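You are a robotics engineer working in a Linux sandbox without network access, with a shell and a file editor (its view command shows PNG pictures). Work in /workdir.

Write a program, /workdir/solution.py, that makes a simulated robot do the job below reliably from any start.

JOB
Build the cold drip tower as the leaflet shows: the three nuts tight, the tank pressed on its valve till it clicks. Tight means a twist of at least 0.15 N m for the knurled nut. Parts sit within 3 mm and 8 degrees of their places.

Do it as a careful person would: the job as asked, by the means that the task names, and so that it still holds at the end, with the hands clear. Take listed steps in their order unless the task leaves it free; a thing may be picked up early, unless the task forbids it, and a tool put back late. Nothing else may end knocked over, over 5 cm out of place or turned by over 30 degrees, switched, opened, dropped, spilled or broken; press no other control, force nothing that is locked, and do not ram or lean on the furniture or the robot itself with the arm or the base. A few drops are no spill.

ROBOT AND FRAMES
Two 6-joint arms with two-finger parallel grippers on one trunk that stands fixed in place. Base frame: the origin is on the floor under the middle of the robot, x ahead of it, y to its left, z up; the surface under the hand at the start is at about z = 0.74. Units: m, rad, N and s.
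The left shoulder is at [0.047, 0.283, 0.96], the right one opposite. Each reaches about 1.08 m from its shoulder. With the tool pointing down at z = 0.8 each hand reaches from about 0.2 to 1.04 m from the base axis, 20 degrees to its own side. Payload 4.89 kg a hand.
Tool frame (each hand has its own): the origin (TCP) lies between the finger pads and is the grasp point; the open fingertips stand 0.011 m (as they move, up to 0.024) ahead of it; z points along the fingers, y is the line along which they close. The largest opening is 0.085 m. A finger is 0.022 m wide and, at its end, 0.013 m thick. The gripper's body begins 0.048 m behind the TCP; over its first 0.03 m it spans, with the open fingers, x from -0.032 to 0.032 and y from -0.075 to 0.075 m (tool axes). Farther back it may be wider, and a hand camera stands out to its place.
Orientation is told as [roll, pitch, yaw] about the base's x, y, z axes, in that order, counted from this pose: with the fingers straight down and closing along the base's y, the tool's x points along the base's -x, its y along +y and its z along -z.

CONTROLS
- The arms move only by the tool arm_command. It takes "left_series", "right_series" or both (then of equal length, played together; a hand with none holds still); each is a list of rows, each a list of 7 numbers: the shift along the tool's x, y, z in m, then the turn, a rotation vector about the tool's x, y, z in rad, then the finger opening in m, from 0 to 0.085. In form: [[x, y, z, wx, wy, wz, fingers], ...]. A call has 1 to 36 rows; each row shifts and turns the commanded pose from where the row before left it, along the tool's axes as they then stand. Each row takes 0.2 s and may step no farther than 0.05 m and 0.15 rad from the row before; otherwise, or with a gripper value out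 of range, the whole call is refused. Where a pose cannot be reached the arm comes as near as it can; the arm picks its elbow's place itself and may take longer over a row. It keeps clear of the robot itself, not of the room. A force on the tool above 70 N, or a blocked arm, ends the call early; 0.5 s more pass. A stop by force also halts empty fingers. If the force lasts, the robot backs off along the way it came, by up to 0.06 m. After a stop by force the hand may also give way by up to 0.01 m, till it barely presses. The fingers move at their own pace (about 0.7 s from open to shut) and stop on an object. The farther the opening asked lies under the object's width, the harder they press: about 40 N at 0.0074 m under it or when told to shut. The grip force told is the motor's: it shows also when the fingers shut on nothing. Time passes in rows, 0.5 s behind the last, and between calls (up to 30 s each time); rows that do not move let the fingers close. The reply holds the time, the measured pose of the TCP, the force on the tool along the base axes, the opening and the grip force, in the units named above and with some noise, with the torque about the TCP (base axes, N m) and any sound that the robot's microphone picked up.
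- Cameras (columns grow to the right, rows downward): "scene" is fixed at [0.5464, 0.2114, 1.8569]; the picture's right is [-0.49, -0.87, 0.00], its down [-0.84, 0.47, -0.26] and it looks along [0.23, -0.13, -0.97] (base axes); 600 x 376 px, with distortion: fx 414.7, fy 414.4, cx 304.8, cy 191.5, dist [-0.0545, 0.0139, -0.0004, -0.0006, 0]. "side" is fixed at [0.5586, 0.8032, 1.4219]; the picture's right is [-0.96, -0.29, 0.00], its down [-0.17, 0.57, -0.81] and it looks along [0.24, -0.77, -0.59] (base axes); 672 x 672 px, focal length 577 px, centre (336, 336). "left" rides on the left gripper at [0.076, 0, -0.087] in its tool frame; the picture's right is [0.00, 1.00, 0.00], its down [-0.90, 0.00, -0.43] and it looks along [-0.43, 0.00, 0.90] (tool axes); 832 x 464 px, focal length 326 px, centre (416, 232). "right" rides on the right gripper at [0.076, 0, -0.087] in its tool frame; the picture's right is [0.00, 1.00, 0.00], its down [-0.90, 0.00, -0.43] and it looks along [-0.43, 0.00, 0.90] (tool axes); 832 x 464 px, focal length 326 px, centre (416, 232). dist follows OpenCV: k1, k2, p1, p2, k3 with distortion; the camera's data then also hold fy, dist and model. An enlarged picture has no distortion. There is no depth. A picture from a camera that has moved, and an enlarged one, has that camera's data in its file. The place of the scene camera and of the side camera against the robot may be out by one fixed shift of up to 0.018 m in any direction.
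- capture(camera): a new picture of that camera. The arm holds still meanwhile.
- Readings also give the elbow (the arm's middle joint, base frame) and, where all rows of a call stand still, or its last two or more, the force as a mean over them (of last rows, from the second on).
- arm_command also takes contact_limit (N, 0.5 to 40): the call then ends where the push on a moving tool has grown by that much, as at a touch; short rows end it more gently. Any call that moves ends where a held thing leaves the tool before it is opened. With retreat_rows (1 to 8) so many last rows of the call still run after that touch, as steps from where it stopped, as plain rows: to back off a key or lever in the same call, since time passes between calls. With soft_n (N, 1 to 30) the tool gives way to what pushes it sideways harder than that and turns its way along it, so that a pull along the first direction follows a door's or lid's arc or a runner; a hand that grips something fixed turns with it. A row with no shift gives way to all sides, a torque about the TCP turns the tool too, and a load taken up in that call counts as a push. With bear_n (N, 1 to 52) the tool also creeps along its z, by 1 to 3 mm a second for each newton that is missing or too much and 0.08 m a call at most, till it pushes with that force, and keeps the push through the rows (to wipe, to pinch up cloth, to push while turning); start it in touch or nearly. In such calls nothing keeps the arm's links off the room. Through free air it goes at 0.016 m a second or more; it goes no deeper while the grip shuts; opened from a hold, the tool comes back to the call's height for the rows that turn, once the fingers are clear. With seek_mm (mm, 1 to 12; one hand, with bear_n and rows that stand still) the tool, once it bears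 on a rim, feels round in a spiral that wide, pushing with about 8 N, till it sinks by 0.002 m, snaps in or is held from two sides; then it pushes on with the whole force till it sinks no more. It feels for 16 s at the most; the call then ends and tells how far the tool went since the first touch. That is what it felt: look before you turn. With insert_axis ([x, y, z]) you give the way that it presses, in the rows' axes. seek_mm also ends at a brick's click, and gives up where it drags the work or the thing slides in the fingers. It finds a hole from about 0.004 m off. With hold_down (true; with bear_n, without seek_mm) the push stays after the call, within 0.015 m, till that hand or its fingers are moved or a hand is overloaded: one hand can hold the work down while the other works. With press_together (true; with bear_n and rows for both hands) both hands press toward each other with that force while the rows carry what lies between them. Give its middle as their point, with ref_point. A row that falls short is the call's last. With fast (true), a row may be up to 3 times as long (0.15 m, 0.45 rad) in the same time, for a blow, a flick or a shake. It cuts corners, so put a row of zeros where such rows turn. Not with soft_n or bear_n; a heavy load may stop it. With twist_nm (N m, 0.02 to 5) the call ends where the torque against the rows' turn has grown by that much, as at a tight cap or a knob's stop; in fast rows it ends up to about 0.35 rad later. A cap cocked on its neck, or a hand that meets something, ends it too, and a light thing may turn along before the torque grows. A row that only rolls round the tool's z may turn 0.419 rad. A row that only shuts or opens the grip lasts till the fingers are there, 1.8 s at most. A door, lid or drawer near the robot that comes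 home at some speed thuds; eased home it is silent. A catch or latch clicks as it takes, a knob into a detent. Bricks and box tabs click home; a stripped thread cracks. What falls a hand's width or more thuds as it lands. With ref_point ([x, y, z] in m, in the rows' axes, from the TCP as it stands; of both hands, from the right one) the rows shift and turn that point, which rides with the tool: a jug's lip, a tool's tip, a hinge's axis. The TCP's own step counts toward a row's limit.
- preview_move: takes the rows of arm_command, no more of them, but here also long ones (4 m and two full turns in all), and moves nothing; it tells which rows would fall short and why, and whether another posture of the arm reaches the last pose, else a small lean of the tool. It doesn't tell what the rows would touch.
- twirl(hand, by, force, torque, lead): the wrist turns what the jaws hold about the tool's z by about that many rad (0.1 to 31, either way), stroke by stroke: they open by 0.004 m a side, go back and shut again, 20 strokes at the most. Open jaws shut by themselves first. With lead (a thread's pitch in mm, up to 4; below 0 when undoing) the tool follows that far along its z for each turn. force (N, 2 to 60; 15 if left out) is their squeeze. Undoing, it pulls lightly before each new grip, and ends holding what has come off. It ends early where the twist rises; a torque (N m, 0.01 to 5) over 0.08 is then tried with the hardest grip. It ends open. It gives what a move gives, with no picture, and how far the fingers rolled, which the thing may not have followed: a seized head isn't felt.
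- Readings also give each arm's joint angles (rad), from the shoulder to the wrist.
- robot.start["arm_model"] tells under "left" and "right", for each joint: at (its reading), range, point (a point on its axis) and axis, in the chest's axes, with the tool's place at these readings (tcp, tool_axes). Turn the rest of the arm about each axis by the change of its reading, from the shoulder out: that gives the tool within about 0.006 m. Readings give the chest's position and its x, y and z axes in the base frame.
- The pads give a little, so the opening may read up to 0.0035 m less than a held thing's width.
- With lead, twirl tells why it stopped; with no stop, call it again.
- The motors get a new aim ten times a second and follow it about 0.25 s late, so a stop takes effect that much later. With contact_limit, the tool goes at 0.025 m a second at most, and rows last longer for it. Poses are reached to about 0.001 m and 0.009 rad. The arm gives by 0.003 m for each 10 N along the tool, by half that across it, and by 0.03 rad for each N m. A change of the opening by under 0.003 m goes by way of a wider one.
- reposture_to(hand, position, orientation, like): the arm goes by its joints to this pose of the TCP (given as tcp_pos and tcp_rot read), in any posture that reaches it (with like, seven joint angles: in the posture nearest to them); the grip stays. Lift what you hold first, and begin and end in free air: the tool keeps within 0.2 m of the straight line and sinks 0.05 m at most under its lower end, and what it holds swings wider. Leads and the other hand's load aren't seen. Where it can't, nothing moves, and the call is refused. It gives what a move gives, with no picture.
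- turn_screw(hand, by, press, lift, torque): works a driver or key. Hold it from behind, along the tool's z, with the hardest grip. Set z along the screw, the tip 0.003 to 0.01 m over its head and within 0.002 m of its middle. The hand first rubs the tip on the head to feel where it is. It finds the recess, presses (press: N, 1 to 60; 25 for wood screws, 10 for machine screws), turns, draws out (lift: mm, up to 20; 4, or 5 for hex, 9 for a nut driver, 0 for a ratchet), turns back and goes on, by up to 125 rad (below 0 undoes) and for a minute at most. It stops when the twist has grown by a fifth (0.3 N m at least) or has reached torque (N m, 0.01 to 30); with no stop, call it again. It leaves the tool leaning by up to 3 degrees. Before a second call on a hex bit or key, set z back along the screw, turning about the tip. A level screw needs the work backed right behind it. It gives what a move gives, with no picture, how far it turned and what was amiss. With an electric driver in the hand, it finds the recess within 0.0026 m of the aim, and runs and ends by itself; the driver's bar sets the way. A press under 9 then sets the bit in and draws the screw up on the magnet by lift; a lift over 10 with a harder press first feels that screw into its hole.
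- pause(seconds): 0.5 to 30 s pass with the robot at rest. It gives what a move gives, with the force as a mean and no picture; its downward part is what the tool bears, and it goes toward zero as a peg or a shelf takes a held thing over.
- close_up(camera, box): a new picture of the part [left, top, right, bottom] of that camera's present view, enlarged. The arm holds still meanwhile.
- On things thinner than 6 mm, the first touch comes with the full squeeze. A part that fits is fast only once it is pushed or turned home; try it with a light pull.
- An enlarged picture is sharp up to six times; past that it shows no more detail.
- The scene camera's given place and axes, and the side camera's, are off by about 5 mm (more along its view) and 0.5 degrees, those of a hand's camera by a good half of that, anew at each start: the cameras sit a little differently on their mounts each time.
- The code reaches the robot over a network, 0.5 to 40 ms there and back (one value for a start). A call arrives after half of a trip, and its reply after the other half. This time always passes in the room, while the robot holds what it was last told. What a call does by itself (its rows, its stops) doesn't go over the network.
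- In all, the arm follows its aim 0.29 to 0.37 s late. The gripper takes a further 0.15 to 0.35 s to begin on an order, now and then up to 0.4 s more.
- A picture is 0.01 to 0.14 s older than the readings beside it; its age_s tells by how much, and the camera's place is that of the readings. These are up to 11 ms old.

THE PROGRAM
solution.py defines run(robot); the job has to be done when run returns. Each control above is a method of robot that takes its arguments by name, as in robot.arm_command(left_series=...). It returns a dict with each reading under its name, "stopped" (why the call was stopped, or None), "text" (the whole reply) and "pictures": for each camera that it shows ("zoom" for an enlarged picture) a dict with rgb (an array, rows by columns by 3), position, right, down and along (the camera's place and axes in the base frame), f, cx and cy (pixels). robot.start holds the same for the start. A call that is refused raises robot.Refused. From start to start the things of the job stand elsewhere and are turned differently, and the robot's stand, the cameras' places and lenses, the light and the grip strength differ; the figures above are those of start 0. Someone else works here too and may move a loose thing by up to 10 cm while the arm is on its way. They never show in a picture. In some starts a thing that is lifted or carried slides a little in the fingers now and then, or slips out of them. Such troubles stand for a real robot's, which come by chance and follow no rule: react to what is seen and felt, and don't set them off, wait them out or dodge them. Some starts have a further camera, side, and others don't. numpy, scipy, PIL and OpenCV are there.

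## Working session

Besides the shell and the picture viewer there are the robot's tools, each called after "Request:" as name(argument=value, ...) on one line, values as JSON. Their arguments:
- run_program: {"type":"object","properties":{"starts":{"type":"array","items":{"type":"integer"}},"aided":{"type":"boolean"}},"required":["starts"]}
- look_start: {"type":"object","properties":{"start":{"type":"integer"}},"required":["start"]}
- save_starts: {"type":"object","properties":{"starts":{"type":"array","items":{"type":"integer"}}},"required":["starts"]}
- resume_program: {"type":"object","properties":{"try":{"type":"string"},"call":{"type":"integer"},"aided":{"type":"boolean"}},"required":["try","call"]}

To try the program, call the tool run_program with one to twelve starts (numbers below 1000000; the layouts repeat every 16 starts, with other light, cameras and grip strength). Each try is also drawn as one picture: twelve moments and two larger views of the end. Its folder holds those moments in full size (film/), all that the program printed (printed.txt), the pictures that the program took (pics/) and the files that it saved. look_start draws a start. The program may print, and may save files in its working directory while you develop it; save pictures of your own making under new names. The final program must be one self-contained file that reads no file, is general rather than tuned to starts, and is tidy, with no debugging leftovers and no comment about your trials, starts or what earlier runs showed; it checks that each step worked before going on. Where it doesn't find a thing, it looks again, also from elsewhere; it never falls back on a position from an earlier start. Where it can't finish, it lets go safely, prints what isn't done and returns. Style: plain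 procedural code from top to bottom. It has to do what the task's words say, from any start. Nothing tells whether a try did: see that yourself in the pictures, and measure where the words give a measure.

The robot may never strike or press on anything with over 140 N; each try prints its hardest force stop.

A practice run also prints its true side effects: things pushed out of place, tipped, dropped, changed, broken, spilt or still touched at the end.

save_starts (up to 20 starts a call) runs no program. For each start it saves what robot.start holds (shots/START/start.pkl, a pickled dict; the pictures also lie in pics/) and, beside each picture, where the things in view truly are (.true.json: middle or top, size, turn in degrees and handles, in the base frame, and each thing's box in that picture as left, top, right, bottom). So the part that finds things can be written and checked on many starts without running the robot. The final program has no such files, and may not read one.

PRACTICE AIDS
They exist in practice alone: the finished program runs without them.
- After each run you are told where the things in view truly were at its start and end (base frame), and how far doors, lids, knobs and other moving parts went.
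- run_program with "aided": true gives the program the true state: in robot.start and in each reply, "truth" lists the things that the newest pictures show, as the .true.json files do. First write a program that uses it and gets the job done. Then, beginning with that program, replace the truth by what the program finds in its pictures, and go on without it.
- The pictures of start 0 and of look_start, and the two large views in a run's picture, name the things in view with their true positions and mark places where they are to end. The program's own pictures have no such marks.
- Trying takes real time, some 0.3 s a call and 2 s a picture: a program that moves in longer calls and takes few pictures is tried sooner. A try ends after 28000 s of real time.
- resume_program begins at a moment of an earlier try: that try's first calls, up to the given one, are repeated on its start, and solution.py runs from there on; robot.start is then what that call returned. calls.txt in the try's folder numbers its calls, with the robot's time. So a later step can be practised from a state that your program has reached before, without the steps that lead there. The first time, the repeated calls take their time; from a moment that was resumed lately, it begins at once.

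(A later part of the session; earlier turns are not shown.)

```bash
cd /workdir/dev; cat p3_arm.py p4_look.py
```

```text
# ---------------------------------------------------------------- reach and clearance

FINGERS_DOWN = np.diag([-1.0, 1.0, -1.0])
CAMERA = np.array([0.0767, 0, -0.0863]), Rotation.from_matrix([[0, -0.9027, -0.4304], [1, 0, 0], [0, -0.4304, 0.9027]]).as_matrix()
OPEN = 0.085
UPPER_ARM, FOREARM, LONGEST = 0.425, 0.392, 0.813


def fingertip(gap):
    """How far the fingertips stand ahead of the TCP at this opening."""
    return np.sqrt(0.05715 ** 2 - (gap / 2 - 0.0059) ** 2) - 0.033


def hand_balls(gap):
    """Balls (x, y, z, radius) in the tool frame that fill the gripper and its camera."""
    y, z = gap / 2 / MM, fingertip(gap) / MM
    half = [(x, y + 3.5, z - back, 4) for x in (-8, 0, 8) for back in (3, 10, 18, 26, 34)]
    half += [(x, y + 8.5, z - back, 5) for x in (-5, 5) for back in (12, 22, 32)]
    half += [(0, y + 8, z - 47, 14), (0, y + 24, z - 50, 12), (0, y / 2 + 10, z / 2 - 62, 18), (0, 12, -65, 19), (0, 28, -88, 21)]
    half += [(x, 68, -back, 9) for x in (-7, 7) for back in (41, 55, 70, 85)]
    body = [(82, 0, -98, 23), (50, 0, -117, 13), (-44, 0, -101, 27)] + [(0, 0, -back, 41) for back in (128, 165, 205, 242, 268)]
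    return np.array(half + [(x, -y, z, r) for x, y, z, r in half] + body) * MM


def shape_balls(shape):
    """Small balls spread over a shape."""
    points = []
    for prism in shape:
        kind, x, y, half_x, _, _, z0, z1 = prism
        if kind != HOLE:
            rim = outline(prism)[0]
            rim = rim[::len(rim) // int(np.clip(half_x / 0.003, 4, 22))]
            rim = np.vstack([rim, (rim[::2] + [x, y]) / 2, [[x, y]]]) if half_x > 0.03 else rim
            points += [np.column_stack([rim, np.full(len(rim), z)]) for z in np.linspace(z0, z1, 2 + int((z1 - z0) / 0.03))]
    points = np.vstack(points)
    return np.column_stack([points, np.zeros(len(points))])


def arm_axes(hand, tips, ways):
    """For TCP places and tool directions: the shoulder, the wrist, the normal of the arm's plane, and the wrist's middle link."""
    shoulder = np.array([0.06, 0.42 * SIDE[hand], 0.96])
    wrist = tips - 0.242 * ways
    out = wrist - shoulder
    bearing = np.arctan2(out[:, 1], out[:, 0]) + SIDE[hand] * np.arcsin(np.minimum(0.134 / np.hypot(out[:, 0], out[:, 1]), 1))
    across = np.column_stack([-np.sin(bearing), np.cos(bearing), np.zeros(len(out))])
    return shoulder, wrist, across, unit(np.cross(ways, across))


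def postures_of(hand, poses):
    """Poses as rows of place, tool direction and roll of the last joint; such rows can be blended."""
    tips, frames = np.array([p for p, _ in poses]), np.array([r for _, r in poses])
    link = arm_axes(hand, tips, frames[:, :, 2])[3]
    roll = np.arctan2((link * frames[:, :, 1]).sum(1), -(link * frames[:, :, 0]).sum(1))
    return np.column_stack([tips, frames[:, :, 2], roll])


def frames_of(hand, postures):
    ways, roll = unit(postures[:, 3:6]), postures[:, 6:]
    link = arm_axes(hand, postures[:, :3], ways)[3]
    x = -np.cos(roll) * link - np.sin(roll) * np.cross(ways, link)
    return np.stack([x, np.cross(ways, x), ways], 2)


def body_balls(hand, postures, balls):
    """Centres and radii of the balls of hand and arm in each posture, and how far within reach each posture is."""
    frames = frames_of(hand, postures)
    shoulder, wrist, across, link = arm_axes(hand, postures[:, :3], frames[:, :, 2])
    outward, bend = across * SIDE[hand], wrist - 0.1 * link
    end = bend + 0.134 * outward
    length = np.linalg.norm(end - shoulder, axis=1, keepdims=True)
    cosine = np.clip((UPPER_ARM ** 2 + length ** 2 - FOREARM ** 2) / (2 * UPPER_ARM * length), -1, 1)
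    elbow = shoulder + UPPER_ARM * (cosine * (end - shoulder) + np.sqrt(1 - cosine ** 2) * np.cross(end - shoulder, across)) / length
    arm = [wrist - 0.05 * link, bend, bend - 0.025 * link, bend + 0.05 * outward, bend + 0.1 * outward, end + 0.025 * outward]
    arm += [end + (elbow - end) * k / 7 for k in range(8)] + [elbow - 0.138 * outward]
    centres = np.concatenate([postures[:, None, :3] + balls[:, :3] @ frames.transpose(0, 2, 1), np.stack(arm, 1)], 1)
    radii = np.concatenate([balls[:, 3], [0.045, 0.047, 0.053, 0.056, 0.06, 0.06] + [0.07] * 9])
    spare = np.min([LONGEST - length[:, 0], length[:, 0] - 0.3, 0.2 * (2.9 - np.abs(postures[:, 6])),
                    0.2 * (0.9 - np.abs((frames[:, :, 2] * across).sum(1)))], 0)
    return centres, radii, spare


def parts_distance(job, points, skip=()):
    """The distance from points to all parts that stand about but those to skip, up to 0.14 m."""
    distance = np.full(points.shape[:-1], 0.14)
    for thing in job.things:
        if thing.pose is not None and not thing.hand and all(thing is not other for other in skip):
            local = placed(inverse(thing.pose), points)
            near = prism_distance(bounds(thing.shape), local) < distance
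            if near.any():
                own = np.min([prism_distance(prism, local[near]) for prism in thing.shape if prism[0] != HOLE], 0)
                distance[near] = np.minimum(distance[near], own)
    return distance


def room_distance(job, points, skip=()):
    """The distance from points to the table, the wall, the leaning leaflet, the shelf right of the table, and the parts."""
    x, y, z = np.moveaxis(points, -1, 0)
    leaflet = np.maximum(0.85 * (job.leaflet - x) + 0.52 * (z - TABLE), 0.05 - y)
    shelf = np.linalg.norm(np.maximum([0.828 - x, y - job.right_edge + 0.025, z - 0.875], 0), axis=0)
    return np.min([np.maximum(z - TABLE, 0.57 - x), 1.24 - x, leaflet, shelf, parts_distance(job, points, skip)], 0)


def loaded_balls(job, hand):
    """The balls of a hand as it is now, with what it holds."""
    balls = [hand_balls(max(job.reply[hand + '_finger_gap'], job.gap[hand]))]
    for thing in job.things:
        if thing.hand == hand:
            load = shape_balls(thing.shape)
            balls.append(np.column_stack([placed(thing.grasp, load[:, :3]), load[:, 3]]))
    return np.vstack(balls)


def arm_now(job, hand):
    centres, radii, _ = body_balls(hand, postures_of(hand, [job.aim[hand]]), loaded_balls(job, hand))
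    return centres[0], radii


def clearance(job, hand, postures, balls, skip=(), other=None):
    """For each posture: the room left round hand and arm, and the reach to spare. other holds the other arm's balls."""
    centres, radii, spare = body_balls(hand, postures, balls)
    room = np.full(len(postures), -1.0)
    good = spare > -0.01
    if good.any():
        room[good] = (room_distance(job, centres[good], skip) - radii).min(1)
    if good.any() and other is not None:
        mine, theirs = radii > 0.008, other[1] > 0.008
        apart = cdist(centres[good][:, mine].reshape(-1, 3), other[0][theirs]) - other[1][theirs]
        room[good] = np.minimum(room[good], (apart.min(1).reshape(good.sum(), -1) - radii[mine]).min(1) - 0.03)
    return room, spare


def blend(corners, stride=0.02):
    """Postures at even steps along the straight pieces between corner postures."""
    pieces = [corners[:1]]
    for a, b in zip(corners, corners[1:]):
        pieces.append(np.linspace(a, b, 2 + int(travel_length(b - a) / stride))[1:])
    return np.vstack(pieces)


def travel_length(step):
    return np.maximum(np.linalg.norm(step[..., :3], axis=-1), 0.4 * np.linalg.norm(step[..., 3:], axis=-1))


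def vias_near(end, far, size, random):
    """Postures above and round one end of a way, some of them turned towards its other end."""
    vias = end + (far - end) * random.random((40, 1)) ** 3 * 0.5
    vias[:, :3] += size * random.random((40, 1)) * (UP + random.random((40, 1)) * random.normal([-0.5, 0, -0.5], [0.8, 0.8, 0.4], (40, 3)))
    vias[:, 3] += 2 * size * random.random(40) ** 3
    vias[:, 3:6] = unit(vias[:, 3:6])
    return vias


def vias_beside(end, far, random):
    """Postures all along a way and to its sides, from a little higher than this end to well over both ends."""
    vias = end + (far - end) * random.random((80, 1)) ** 2
    vias[:, :2] += random.normal([0.3, 0], 1, (80, 2)) * 0.1 * random.random((80, 1))
    vias[:, 2] = end[2] + 0.01 + (max(far[2] - end[2], 0) + 0.1) * random.random(80) ** 1.5
    vias[:, 3:6] = unit(vias[:, 3:6])
    return vias


def drop_risk(job, feet):
    """About how likely a part is lost if it slips out with its foot at these points: off the table, or far at its back."""
    x, y, z = np.moveaxis(feet, -1, 0)
    fall, to_edge = np.maximum(z - TABLE, 0), np.minimum(x - TABLE_FRONT, y - job.right_edge)
    return np.exp(-(np.maximum(to_edge, 0) / (0.04 + 0.3 * fall)) ** 2) + 0.4 * fall + np.exp((x - 1.1) / 0.06)


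def find_path(job, hand, goal):
    """The corner postures of a short way to the goal that stays within reach and well clear of everything, or None.

    A part is carried low and away from the table's edges.
    """
    random, load = np.random.default_rng(0), [thing for thing in job.things if thing.hand == hand]
    ends, balls, other = postures_of(hand, [job.aim[hand], goal]), loaded_balls(job, hand), arm_now(job, OTHER[hand])
    end_room, end_spare = clearance(job, hand, ends, balls, other=other)
    nearest = min(0.66, ends[:, 0].min()) if load else 0

    def is_free(start, stop):
        postures = blend(np.array([start, stop]))
        away = np.linalg.norm(postures[:, None, :3] - ends[:, :3], axis=2)
        needed = np.minimum(margin, (end_room - MM + 0.25 * np.maximum(away - 0.02, 0)).min(1))
        return ((body_balls(hand, postures, balls[:1])[2] >= min(0, end_spare.min() - MM)).all()
                and (clearance(job, hand, postures, balls, other=other)[0] >= needed).all())

    def free_vias(end, far):
        vias = list(vias_near(end, far, size, random)) + (list(vias_beside(end, far, random)) if load else [])
        return [end] + [via for via in vias if via[0] >= nearest and is_free(end, via)]

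    if end_room[1] < -MM:
        return None
    rounds = [(0.035, 0.15), (0.025, 0.25), (0.014, 0.3), (0.005, 0.3)]
    for margin, size in [(0.014, 0.08)] * any(thing.name == 'base' for thing in load) + rounds:
        if not load and is_free(*ends):
            return ends
        firsts, lasts = free_vias(*ends), free_vias(*ends[::-1])
        paths = np.array([[ends[0], first, last, ends[1]] for first in firsts for last in lasts])
        costs = travel_length(np.diff(paths, axis=1))
        for thing in load:
            feet = np.linspace(paths[:, :-1, :3], paths[:, 1:, :3], 8) - UP * (ends[0, 2] - points_of(thing)[:, 2].min())
            costs *= 0.04 + drop_risk(job, feet).mean(0) + 10 * (parts_distance(job, feet[1:-1, :, 1]).min(0) < min(margin, end_room.min()))[:, None]
        order = np.argsort(costs.sum(1))
        for corners in paths[order[np.unique(np.geomspace(1, len(order), 200 if load else 60).astype(int)) - 1]]:
            if is_free(*corners[1:3]):
                return corners
    return None


# ---------------------------------------------------------------- moving the arms

def tool_pose(job, hand):
    """The measured pose of a TCP."""
    return np.array(job.reply[hand + '_tcp_pos']), Rotation.from_euler('xyz', job.reply[hand + '_tcp_rot']).as_matrix() @ FINGERS_DOWN


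def take_reply(job, hand, reply, resync=False):
    """Keeps the readings; after a call that didn't run as given, the commanded pose is the measured one."""
    job.reply = reply
    now = tool_pose(job, hand)
    astray = np.linalg.norm(now[0] - job.aim[hand][0]) > 0.008 or np.linalg.norm(turn_of(now[1].T @ job.aim[hand][1])) > 0.03
    if resync or astray or reply['stopped'] or 'short by' in reply['text']:
        job.aim[hand] = now
    for thing in job.things:
        if thing.hand == hand:
            thing.pose = chain(now, thing.grasp)
            if 'snap' in reply['text'] or 'click' in reply['text']:
                job.clicked.add(thing.name)


def follow(job, hand, poses, rest=0, **options):
    """Runs through the poses, one a row, and then rests for some rows. Returns why it was stopped, or None."""
    poses = list(poses) + [poses[-1]] * rest
    for first in range(0, len(poses), 36):
        rows = []
        for pose in poses[first:first + 36]:
            shift, rotation = chain(inverse(job.aim[hand]), pose)
            rows.append([float(v) for v in (*shift, *turn_of(rotation), job.gap[hand])])
            job.aim[hand] = pose
        take_reply(job, hand, job.robot.arm_command(**{hand + '_series': rows}, **options))
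        if job.reply['stopped'] or job.aim[hand] is not pose:
            return job.reply['stopped'] or 'the arm fell short'
    return None


def straight(job, hand, goal, stride=0.02, **options):
    """Moves the TCP to a pose on a straight line."""
    start = job.aim[hand]
    shift, spin = goal[0] - start[0], turn_of(start[1].T @ goal[1])
    count = 1 + int(max(np.linalg.norm(shift) / stride, np.linalg.norm(spin) / min(10 * stride, 0.14)))
    return follow(job, hand, [(start[0] + shift * k, start[1] @ turn(spin * k)) for k in np.arange(1, count + 1) / count], **options)


def rows_along(hand, postures):
    """The tool poses of these postures, with more of them where the tool turns fast."""
    poses, rows = list(zip(postures[:, :3], frames_of(hand, postures))), []
    for a, b in zip(poses, poses[1:]):
        spin = turn_of(a[1].T @ b[1])
        count = 1 + int(np.linalg.norm(spin) / 0.145)
        rows += [(a[0] + (b[0] - a[0]) * k, a[1] @ turn(spin * k)) for k in np.arange(1, count + 1) / count]
    return rows


def travel(job, hand, goal):
    """Moves the TCP to a pose round all that is in the way. Tells whether it got there."""
    for _ in range(2):
        corners = find_path(job, hand, goal)
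        if corners is None:
            return False
        stride = 0.03 if any(thing.hand == hand for thing in job.things) else 0.045
        stopped = follow(job, hand, rows_along(hand, blend(corners, stride)), rest=2)
        if not stopped:
            job.aim[hand] = tool_pose(job, hand)[0], job.aim[hand][1]
            return True
        if 'limit' in stopped or 'blocked' in stopped or np.linalg.norm(job.reply[hand + '_wrist_force']) > 25:
            job.bumps += 1
            if job.bumps == 3:
                raise RuntimeError('the arm keeps meeting something unseen')
            return False
        if job.reply['stopped']:
            return False
        take_reply(job, hand, job.robot.pause(seconds=0.5), resync=True)
    return False


def settle(job, hand, goal, point=np.zeros(3)):
    """Brings a point of the tool's frame as near to its goal as the motors' small steps allow."""
    for allowed in np.linspace(0.4, 0.8, 7) * MM:
        now = tool_pose(job, hand)
        error, spin = placed(goal, point) - placed(now, point), turn_of(goal[1] @ now[1].T)
        spin *= np.abs(spin) > 12 * allowed
        if np.linalg.norm(error * [1, 1, 0.3]) < allowed and not spin.any():
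            return
        frame = turn(0.75 * spin) @ job.aim[hand][1]
        if straight(job, hand, (placed(job.aim[hand], point) + 0.8 * error - frame @ point, frame), rest=1, contact_limit=15):
            return


def grip(job, hand, gap):
    """Sets the opening and returns what it then reads."""
    job.gap[hand] = float(np.clip(gap, 0, OPEN))
    follow(job, hand, [job.aim[hand]])
    return job.reply[hand + '_finger_gap']


# ---------------------------------------------------------------- taking pictures

WIDTH, HEIGHT, FOCAL = 832, 464, 326.4


def hand_shape(gap):
    """The gripper as prisms in the tool frame, to tell what it hides."""
    y, z = gap / 2 / MM, fingertip(gap) / MM
    shape = [slab(19, 40, 1, -90, -47), disc(39, -290, -90)]
    for side in (1, -1):
        shape += [slab(12, 7.5, 1, z - 38, z + 1, (0, side * (y + 6.3))), slab(19, 17, 1, z - 62, z - 38, (0, side * (y + 14))),
                  slab(19, y / 2 + 3, 1, -70, z - 52, (0, side * (y / 2 + 10))), slab(15, 9, 1, -90, -31, (0, side * 68))]
    return shape


def picture_of(job, hand, reply):
    """The picture in a reply, with the pose of its camera and of both grippers."""
    data = reply['pictures'].get('zoom') or reply['pictures'][hand]
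    frame = Rotation.from_matrix(np.column_stack([data['right'], data['down'], data['along']])).as_matrix()
    return {'camera': on_mount((np.array(data['position']), frame), job.mount[hand]), 'f': data['f'], 'cx': data['cx'], 'cy': data['cy'],
            'hand': hand, 'tool': tool_pose(job, hand), 'image': cv2.GaussianBlur(data['rgb'].astype(np.float32), (0, 0), 0.7),
            'hands': [(hand_shape(job.reply[name + '_finger_gap']), tool_pose(job, name)) for name in SIDE]}


def capture(job, hand):
    return picture_of(job, hand, job.robot.capture(camera=hand))


def look(job, hand, points, border=0.008):
    """An enlarged picture from a hand's camera that takes in these points and a border round them."""
    local = placed(inverse(chain(tool_pose(job, hand), CAMERA)), points)
    size = np.array([WIDTH, HEIGHT])
    pixels = np.clip(local[:, :2] / np.maximum(local[:, 2:], 0.02) * FOCAL + size / 2, 0, size)
    box = size * np.clip(((np.ptp(pixels, axis=0) + 2 * border * FOCAL / max(local[:, 2].mean(), 0.05)) / size).max(), 1 / 6, 1)
    corner = np.clip((pixels.min(0) + pixels.max(0) - box) / 2, 0, size - box)
    return picture_of(job, hand, job.robot.close_up(camera=hand, box=[int(v) for v in (*corner, *(corner + box))]))


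def points_of(thing, pose=None):
    return placed(pose or thing.pose, shape_balls(thing.shape)[:, :3])


def viewpoints(point, elevations, distances):
    """Tool poses whose camera sees the point from all round."""
    poses = []
    for heading in np.radians(np.arange(-150, 151, 12)):
        for elevation in np.radians(elevations):
            sight = np.array([np.cos(heading) * np.cos(elevation), np.sin(heading) * np.cos(elevation), -np.sin(elevation)])
            for aside in (0.3, 0.6):
                frame = tool_frame(heading, np.pi / 2 - elevation - aside)
                poses += [(point - sight * distance - frame @ CAMERA[0], frame) for distance in distances]
    return poses


def watch(job, hand, point, elevations, distances, wish, skip=(), other=None):
    """Brings a hand's camera to where it sees the point freely. wish rates the directions from which it may look."""
    other = other or arm_now(job, OTHER[hand])
    poses = [job.aim[hand]] + viewpoints(point, elevations, distances)
    postures = postures_of(hand, poses)
    room, spare = clearance(job, hand, postures, hand_balls(OPEN), other=other)
    cameras = [chain(pose, CAMERA) for pose in poses]
    back = np.array([camera[0] for camera in cameras]) - point
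    ray = point + unit(back)[:, None] * np.linspace(0.025, 0.25, 16)[:, None]
    past_arm = (cdist(ray.reshape(-1, 3), other[0]) - other[1]).min(1).reshape(len(ray), -1)
    free = np.minimum(room_distance(job, ray, skip), past_arm + 0.008).min(1)
    cost = 2 * np.clip(1 - free / 0.012, 0, 2) - wish(unit(back)) + np.linalg.norm(back, axis=1) + 0.3 * np.clip(1 - room / 0.05, 0, 1)
    cost += 0.5 * travel_length(postures - postures[0]) + 0.25 * (np.arange(len(poses)) > 0)
    cost[(room < 0.022) | (spare < 0.005)] = np.inf
    local = placed(inverse(cameras[0]), point)
    elevation = np.degrees(np.arcsin(unit(back[0])[2]))
    if (np.abs(local[:2]) > np.array([0.4, 0.38]) * local[2]).any() or not min(elevations) - 6 < elevation < max(elevations) + 8 \
            or not 0.8 * min(distances) < local[2] < 1.15 * max(distances):
        cost[0] = np.inf
    job.gap[hand] = OPEN
    for k in np.argsort(cost)[:3]:
        if np.isfinite(cost[k]) and (k == 0 or travel(job, hand, poses[k])):
            return True
    return False
```

```bash
cd /workdir/dev; cat p4b_find.py p5_grasp.py
```

```text
# ---------------------------------------------------------------- finding the parts

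# the prisms of a part that show its colour, and that colour against the table's: log red/green, log blue/green, log brightness
COLOURS = {
    'base': ([0], (-0.17, -0.11, -0.25)),
    'dark deck': ([0], (0.35, -0.27, -0.7)),
    'pale deck': ([0], (0.22, -0.42, -0.2)),
    'dark leg': ([0], (0.4, -0.35, -1.3)),
    'pale leg': ([0], (0.26, -0.5, -0.55)),
    'cup': ([0], (0.53, -1.1, -1.05)),
    'carafe': ([1], (-0.6, -0.8, -0.7)),
    'tank': ([1], (-0.33, 0.22, -0.75)),
    'lid': ([1], (0.36, -0.29, -0.85)),
    'valve': ([2, 3], (0.23, -0.95, -0.5)),
    'nut': ([1], (0.24, -0.9, -0.45)),
    'plate': ([1], (0, 0, 0.2)),
    'sieve': ([0, 2], (0, 0, -0.1)),
}
# the leans in which a part that has fallen over comes to rest
LYING = {'carafe': (90, 180), 'tank': (90, 180), 'cup': (97, 80, 180), 'sieve': (104,), 'dark leg': (90,), 'pale leg': (90,),
         'nut': (90, 57, 180), 'valve': (90, 64, 133, 180)}
TRAY_COLOUR = (-0.14, 0.17, -0.55)
PLAIN, SURE, SEEN = 0.8, 0.68, 0.55  # the quality that a fit needs: from afar, from close by, and where the part is expected
CELL = 0.004
GRID = np.stack(np.meshgrid(np.arange(0.604, 1.2, CELL), np.arange(-0.58, 0.58, CELL), TABLE, indexing='ij'), -1)[:, :, 0]


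def cells_near(point, radius):
    return np.linalg.norm((GRID - point)[..., :2], axis=2) < radius


def at_cells(values, points):
    """The values of a map over the grid under these points."""
    cells = np.clip(np.round((points[..., :2] - GRID[0, 0, :2]) / CELL).astype(int), 0, np.array(values.shape) - 1)
    return values[cells[..., 0], cells[..., 1]]


def log_colours(rgb):
    red, green, blue = np.moveaxis(np.log(rgb + 6), -1, 0)
    return np.stack([red - green, blue - green, green], -1)


def table_colour(pictures):
    """The colour that a camera gives the table, which is the brightest large thing in its wide pictures."""
    points = GRID[:100:4, ::4].reshape(-1, 3)
    colours = np.vstack([log_colours(sample(p['image'], project(p, points[in_view(p, points, [])])[None])[0]) for p in pictures])
    return np.median(colours[colours[:, 2] > np.percentile(colours[:, 2], 60)], 0)


def likeness(job, picture, colour):
    """How well each pixel matches a colour, from 0 to 1."""
    if 'colours' not in picture:
        picture['colours'] = log_colours(picture['image']) - job.white[picture['hand']]
    spread = 0.045 + 0.16 * np.hypot(colour[0], colour[1])
    off = (picture['colours'] - np.float32(colour)) / np.float32([spread, spread, 0.8])
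    return np.exp(-0.5 * (off ** 2).sum(2))


def roughness(picture):
    light = np.log(picture['image'][..., 1] + 10)
    return np.clip(cv2.GaussianBlur(np.abs(light - cv2.GaussianBlur(light, (0, 0), 2)), (0, 0), 1.5) / 0.03, 0, 1)


def masked(picture, values, blockers):
    """Two layers: the values of a picture's pixels where none of the blockers shows, and 1 there; elsewhere both are 0."""
    mask = np.ones(picture['image'].shape[:2], np.uint8)
    for shape, pose in blockers + picture['hands']:
        for prism in shape:
            rim = perimeter(prism)[::4]
            points = placed(pose, np.column_stack([np.tile(rim, (2, 1)), np.repeat(prism[6:], len(rim))]))
            points = points[placed(inverse(picture['camera']), points)[:, 2] > 0.02]
            if prism[0] != HOLE and len(points) > 2:
                cv2.fillConvexPoly(mask, cv2.convexHull(project(picture, points).astype(np.int32)), 0)
    mask = cv2.erode(mask, np.ones((5, 5), np.uint8))
    return np.dstack([values * mask, mask]).astype(np.float32)


def mean_over_views(pictures, maps, points):
    """For each group of points: the mean of the masked maps at their pixels. It counts less where little is seen."""
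    total = 0
    for picture, layers in zip(pictures, maps):
        pixels = project(picture, points.reshape(-1, *points.shape[-2:]))
        total = total + np.vstack([cv2.remap(layers, part[..., 0], part[..., 1], cv2.INTER_LINEAR).mean(1)
                                   for part in np.array_split(pixels, 1 + len(pixels) // 30000)])
    return (total[:, 0] / (total[:, 1] + 0.25)).reshape(points.shape[:-2])


def blockers_of(job, but=()):
    return [(thing.shape, thing.pose) for thing in job.things if thing.pose is not None and all(thing is not other for other in but)]


def resting_poses(thing, lean, height):
    """The poses in which a part can rest with this lean on a floor at about this height, relative to its spot on the table."""
    yaws = np.radians(np.arange(0, 360, 12)) if thing.name in FLOORS or 0 < lean < 180 else [0]
    heights = (0.004, 0.013, 0.021) if 'deck' in thing.name else (0.002,)
    return [shifted(resting(thing, np.radians(lean), yaw), (height + z) * UP) for z in heights for yaw in yaws]


def colour_points(thing):
    """Points of a part that show its colour."""
    prisms, points = COLOURS[thing.name][0], []
    for prism in (thing.shape[k] for k in prisms):
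        rim = outline(prism)[0]
        rim = rim[np.linspace(0, len(rim), 24 // len(prisms), endpoint=False).astype(int)] - prism[1:3]
        inset = 1 if thing.name in ('carafe', 'plate') else max(0.7, 1 - 0.006 / prism[3])
        points.append(np.column_stack([rim * inset + prism[1:3], np.resize(np.linspace(*prism[6:], 11)[1::2], len(rim))]))
    return np.vstack(points)


def candidates(job, pictures, thing, rests, allowed, room, blockers):
    """The poses in which the part's colour points fall best on its colour, with their scores, the best first.

    room tells for each cell of the grid how far off the other parts are.
    """
    points = colour_points(thing)
    maps = [likeness(job, picture, COLOURS[thing.name][1]) for picture in pictures]
    if thing.name in ('plate', 'sieve'):
        maps = [values ** 0.125 * roughness(picture) for values, picture in zip(maps, pictures)]
    maps = [masked(picture, values * picture.get('news', 1), blockers) for picture, values in zip(pictures, maps)]
    middle, reach = points.mean(0), np.ptp(points[:, :2], axis=0).max() / 2
    rough = mean_over_views(pictures, maps, GRID[:, :, None] + placed(rests[0], middle)[2] * UP)
    rough = ndimage.uniform_filter(rough, 1 + 2 * int(reach / CELL + 0.5)) * allowed * (room > max(0.004, 0.5 * min(reach, 0.02)))
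    spots = GRID.reshape(-1, 3)[np.argsort(-rough, axis=None)[:300 if len(rests) > 1 else 2000]]
    rests = [shifted(rest, -(rest[1] @ middle) * [1, 1, 0]) for rest in rests]
    points = spots[:, None] + np.array([placed(rest, points) for rest in rests])[:, None]
    scores = mean_over_views(pictures, maps, points) * (at_cells(room, points).min(-1) > -0.004)
    found = []
    for k, spot in zip(*np.unravel_index(np.argsort(-scores, axis=None)[:3000], scores.shape)):
        if len(found) < 8 and scores[k, spot] > 0.05 and all(
                np.linalg.norm(spots[spot] - spots[other]) > max(reach, 0.015) or np.trace(rests[k][1].T @ rests[j][1]) < 2.4
                for j, other in found):
            found.append((k, spot))
    return [(scores[k, spot], shifted(rests[k], spots[spot])) for k, spot in found]


def refit(job, pictures, thing, pose, shift, lean, spin):
    """Fits a part that is about at this pose. A round part keeps its turn."""
    spread = [shift, shift, shift, lean, lean, spin * (thing.name in ANGULAR)]
    return fit(pictures, thing.shape, pose, spread, blockers_of(job, [thing]), pose[1], pose[0] + pose[1] @ middle_of(thing))


def find(job, pictures, thing, allowed, leans=(0,), floor=None, close=()):
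    """The best fit of a part that rests with one of these leans in the allowed cells, on the table or on a floor of the tower.

    It is fitted in the close pictures, if any.
    """
    height, below = 0, [thing]
    if floor:
        height = floor.pose[0][2] + floor.shape[0][7] - TABLE
        below += [floor] + [other for other in job.things if other.pose and other.pose[0][2] < TABLE + height - 0.03]
        allowed = allowed & (prism_distance(floor.shape[0][:6] + (-1, 1), placed(inverse(floor.pose), GRID)) < 0)
    room = parts_distance(job, GRID + (height + (0.04 if thing.name in FLOORS else 0.011)) * UP, below)
    best, worth = SimpleNamespace(quality=0), 0
    for lean in leans:
        for score, pose in candidates(job, pictures, thing, resting_poses(thing, lean, height), allowed, room, blockers_of(job, below)):
            if score > worth:
                spread = (4 * MM, 0.15) if 0 < lean < 180 else (4.5 * MM, 0.1) if thing.name in FLOORS else (3 * MM, 0.02)
                found = refit(job, close or pictures, thing, pose, *spread, 0.07)
                if found.quality ** 2 * score > worth:
                    best, worth = found, found.quality ** 2 * score
    if worth:
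        spins = (0, -0.52, 0.52) if thing.name == 'dark leg' else (0,)
        again = max((refit(job, close or pictures, thing, chain(best.pose, upright(0, 0, 0, spin)), 2 * MM, 0.03, 0.02 + 0.3 * max(spins))
                     for spin in spins), key=lambda one: one.quality)
        best = again if again.quality > best.quality - 0.02 else best
    return best


# ---------------------------------------------------------------- choosing how to hold a part

# the width between the fingers (for a deck: where the inner finger bears), the height of the pads' lowest corner,
# and the tilts of the tool that suit the part
TILTS = (0, 15, 30, 38, 42, 46, 50, 57)
GRIPS = {
    'base': (70.5, 20, (0, 12, 25, 40)),
    'carafe': (57.5, 48, TILTS),
    'dark leg': (10, 101, TILTS),
    'dark deck': (20.9, -5, TILTS),
    'cup': (46, 46, TILTS),
    'sieve': (12, 41, TILTS),
    'plate': (14, 10, TILTS),
    'pale leg': (20, 58, TILTS),
    'pale deck': (6.8, 5.5, (45,)),
    'nut': (24, 2.5, TILTS),
    'valve': (32, 17, TILTS),
    'tank': (58, 48, TILTS),
    'lid': (14, 10.5, TILTS),
}
# for a part that has fallen over: the width between the fingers, where on its axis they close, and the hand's heading against that axis
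FALLEN_GRIPS = {
    'carafe': [(57.5, 62, 0)],
    'tank': [(58, 62, 0)],
    'cup': [(46, 58, 0)],
    'sieve': [(12, 48, 0)],
    'dark leg': [(20, 82, 0), (20, 50, 0), (20, 20, 0)],
    'pale leg': [(20, 70, 0), (20, 45, 0), (20, 20, 0)],
    'nut': [(24, 18, 0), (16, 8, 90), (21, 8, 75), (24, 8, 60), (26, 12, 15), (26, 10, 30), (26, 9, 45)],
    'valve': [(32, 37, 0), (32, 26, 0)],
}
DECK_EDGES = (73.1, 69, 38.9, 69)


def tool_frame(heading, tilt):
    return turn(UP * heading) @ turn([0, -tilt, 0]) @ FINGERS_DOWN


def grasp_option(at, heading, tilt, low, width, slack, shift):
    """A way to hold a part: the tool's pose in the part's frame, the width held, and the opening to come down with."""
    frame = tool_frame(heading, tilt)
    middle = np.array([at[0], at[1], low + 0.011 * (np.cos(tilt) + abs(np.sin(tilt)))])
    return SimpleNamespace(pose=(middle - (fingertip(width) - 0.011) * frame[:, 2] + shift, frame),
                           cost=abs(tilt) + 0.1 * (tilt < 0) + 100 * np.linalg.norm(shift), width=width, opening=min(width + 2 * slack, OPEN))


def rolled_options(thing, option, floor):
    """The same grasp of a lying part with the hand rolled round the part to either side, as far as the floor allows."""
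    balls, options = hand_balls(option.opening), []
    for roll in (-0.5, -0.25, 0.25, 0.5):
        pose = chain(upright(0, 0, 0, roll), option.pose)
        if (placed(chain(thing.pose, pose), balls[:, :3])[:, 2] - balls[:, 3]).min() > floor + MM:
            options.append(SimpleNamespace(pose=pose, cost=option.cost + 4 * abs(roll), width=option.width, opening=option.opening))
    return options


def fallen_options(thing):
    """The ways to hold a part that lies on its side or stands on its head: with the pads just off the floor, or else with their ends."""
    axis, floor, options = thing.pose[1][:, 2], max(points_of(thing)[:, 2].min(), TABLE), []
    on_head = axis[2] < -0.9
    grips = [grip for grip in FALLEN_GRIPS[thing.name] if abs(axis[2]) < 0.3 or not grip[2]]
    for rank, (width, along, skew) in enumerate(grips):
        middle = placed(thing.pose, UP * along * MM)
        headings = np.arange(0, 360, 15) if on_head else np.unique(np.array([skew, -skew, 180 + skew, 180 - skew]) % 360)
        for tilt in np.radians(TILTS + tuple(-tilt for tilt in TILTS[1:])):
            deep = max(middle[2] - 0.011 * (np.cos(tilt) + abs(np.sin(tilt))), floor + 0.003)
            for low, cost in [(deep, rank)] + [(middle[2] - 0.0045, rank + 3)] * int(abs(tilt) < 0.3):
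                for heading in np.arctan2(axis[1], axis[0]) + np.radians(headings):
                    option = grasp_option(middle, heading, tilt, low, width * MM, 6 * MM, 0)
                    option.pose, option.cost = chain(inverse(thing.pose), option.pose), option.cost + cost
                    options += [option] + ([] if on_head or skew else rolled_options(thing, option, floor))
    return options


def grasp_options(thing, headings):
    """Round parts are held across their middle, from so many headings; a deck is held between its middle hole and an edge."""
    if lean_of(thing.pose) > 0.8:
        return fallen_options(thing)
    width, low, tilts = GRIPS[thing.name]
    low = max(low, 1.5) if points_of(thing)[:, 2].min() < TABLE + 0.015 else low
    tilts, options = np.radians(sorted(set(tilts) | {-tilt for tilt in tilts})), []
    for tilt in tilts:
        if 'deck' in thing.name:
            slack, shift = (2, 0.5) if thing.name == 'pale deck' else (5, 0)
            for quarter, edge in enumerate(DECK_EDGES):
                way = turn(UP * quarter * np.pi / 2)[:, 1] * MM
                options += [grasp_option(way * (edge + width) / 2, quarter * np.pi / 2 + flip, tilt, low * MM,
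                                         (edge - width) * MM, slack * MM, way * shift) for flip in (0, np.pi)]
        else:
            count = 4 if thing.name == 'dark leg' else headings
            shifts = (0, min(0.3 * width, 8) * MM) if tilt > 0.9 else (0,)
            slack = 5 if thing.name in ('base', 'nut') else 9
            options += [grasp_option((0, 0), heading, tilt, low * MM, width * MM, slack * MM, -shift * turn(UP * heading)[:, 0])
                        for heading in np.arange(count) * 2 * np.pi / count for shift in shifts]
    if thing.name == 'base':  # it is heavy, and hangs steadiest when the fingers close across it at a slant
        for option in options:
            option.cost += 4 * abs(1 - 2 * option.pose[1][0, 1] ** 2)
    return options


def hover_height(thing):
    """How far over its grasp the open hand is well clear of the part."""
    return max(bounds(thing.shape)[7] - GRIPS[thing.name][1] * MM + 0.02, 0.045)


def pose_costs(job, hand, poses, opening, rise, skip):
    """How awkward each tool pose is, together with the way straight up from it; infinite where it can't be done."""
    postures = postures_of(hand, [shifted(pose, UP * rise * k) for pose in poses for k in (0, 0.5, 1)])
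    centres, radii, spare = body_balls(hand, postures, hand_balls(opening))
    spare = spare.reshape(-1, 3).min(1)
    costs, good = np.full(len(poses), np.inf), spare > 0.002
    if good.any():
        room = (room_distance(job, centres[np.repeat(good, 3)], skip) - radii).reshape(good.sum(), 3, -1)
        crowding = (np.clip(1 - room / 0.025, 0, 1) ** 2).max(1) @ np.where(radii > 0.008, 1.0, 0.03)
        lowest = centres[::3][good]
        on_rim = at_cells(job.rims, lowest) & (lowest[..., 2] - radii < TABLE + 0.011)
        cost = crowding + 0.6 * on_rim.sum(1) + np.clip(1 - spare[good] / 0.035, 0, 1) + 0.1 * np.abs(postures[::3, 6][good])
        costs[good] = np.where((room - np.where(radii > 0.008, 4 * MM, 0)).min((1, 2)) > -0.5 * MM, cost, np.inf)
    return costs


def best_placing(job, hand, thing, grasp, width, place):
    """The cost and the pose of the best of a part's turns at its place, when held with this tool pose."""
    poses = [chain(place.pose, upright(0, 0, 0, 2 * np.pi * k / place.turns)) for k in range(place.turns)]
    tools = [shifted(chain(pose, grasp), UP * place.fall) for pose in poses]
    costs = pose_costs(job, hand, tools, min(width + 0.008, OPEN), max(place.depth + 0.012 - place.fall, 0.03), [thing])
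    costs[[lean_of((None, -frame)) > place.tilt + 0.1 for _, frame in tools]] = np.inf
    return costs.min(), poses[costs.argmin()]


def best_grasp(job, thing, place, options):
    best = np.inf, None
    skip = [] if thing.name == 'base' else [thing]
    for hand in SIDE:
        costs = np.full(len(options), np.inf)
        for opening in {option.opening for option in options}:
            same = [k for k, option in enumerate(options) if option.opening == opening]
            poses = [chain(thing.pose, options[k].pose) for k in same]
            costs[same] = pose_costs(job, hand, poses, opening, hover_height(thing), skip)
        costs += [option.cost for option in options]
        for at, frame in thing.barred:
            if np.linalg.norm(at - thing.pose[0]) < 0.15:
                costs += [2 * (frame[:, 1] @ thing.pose[1] @ option.pose[1][:, 1]) ** 4 for option in options]
        tried = set()
        for k in np.argsort(costs):
            kind = tuple(np.round([options[k].width, options[k].pose[0][2], *options[k].pose[1][2]], 3))
            if costs[k] >= best[0] or (place and place.turns == 24 and kind in tried):
                continue
            tried.add(kind)
            total = costs[k] + (best_placing(job, hand, thing, options[k].pose, options[k].width, place)[0] if place else 0)
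            if total < best[0]:
                best = total, (hand, options[k])
    return best[1]


def choose_grasp(job, thing, place=None):
    """The hand and the grasp that suit both the part where it is and its place, or None."""
    return best_grasp(job, thing, place, grasp_options(thing, 24)) or best_grasp(job, thing, place, grasp_options(thing, 72))
```

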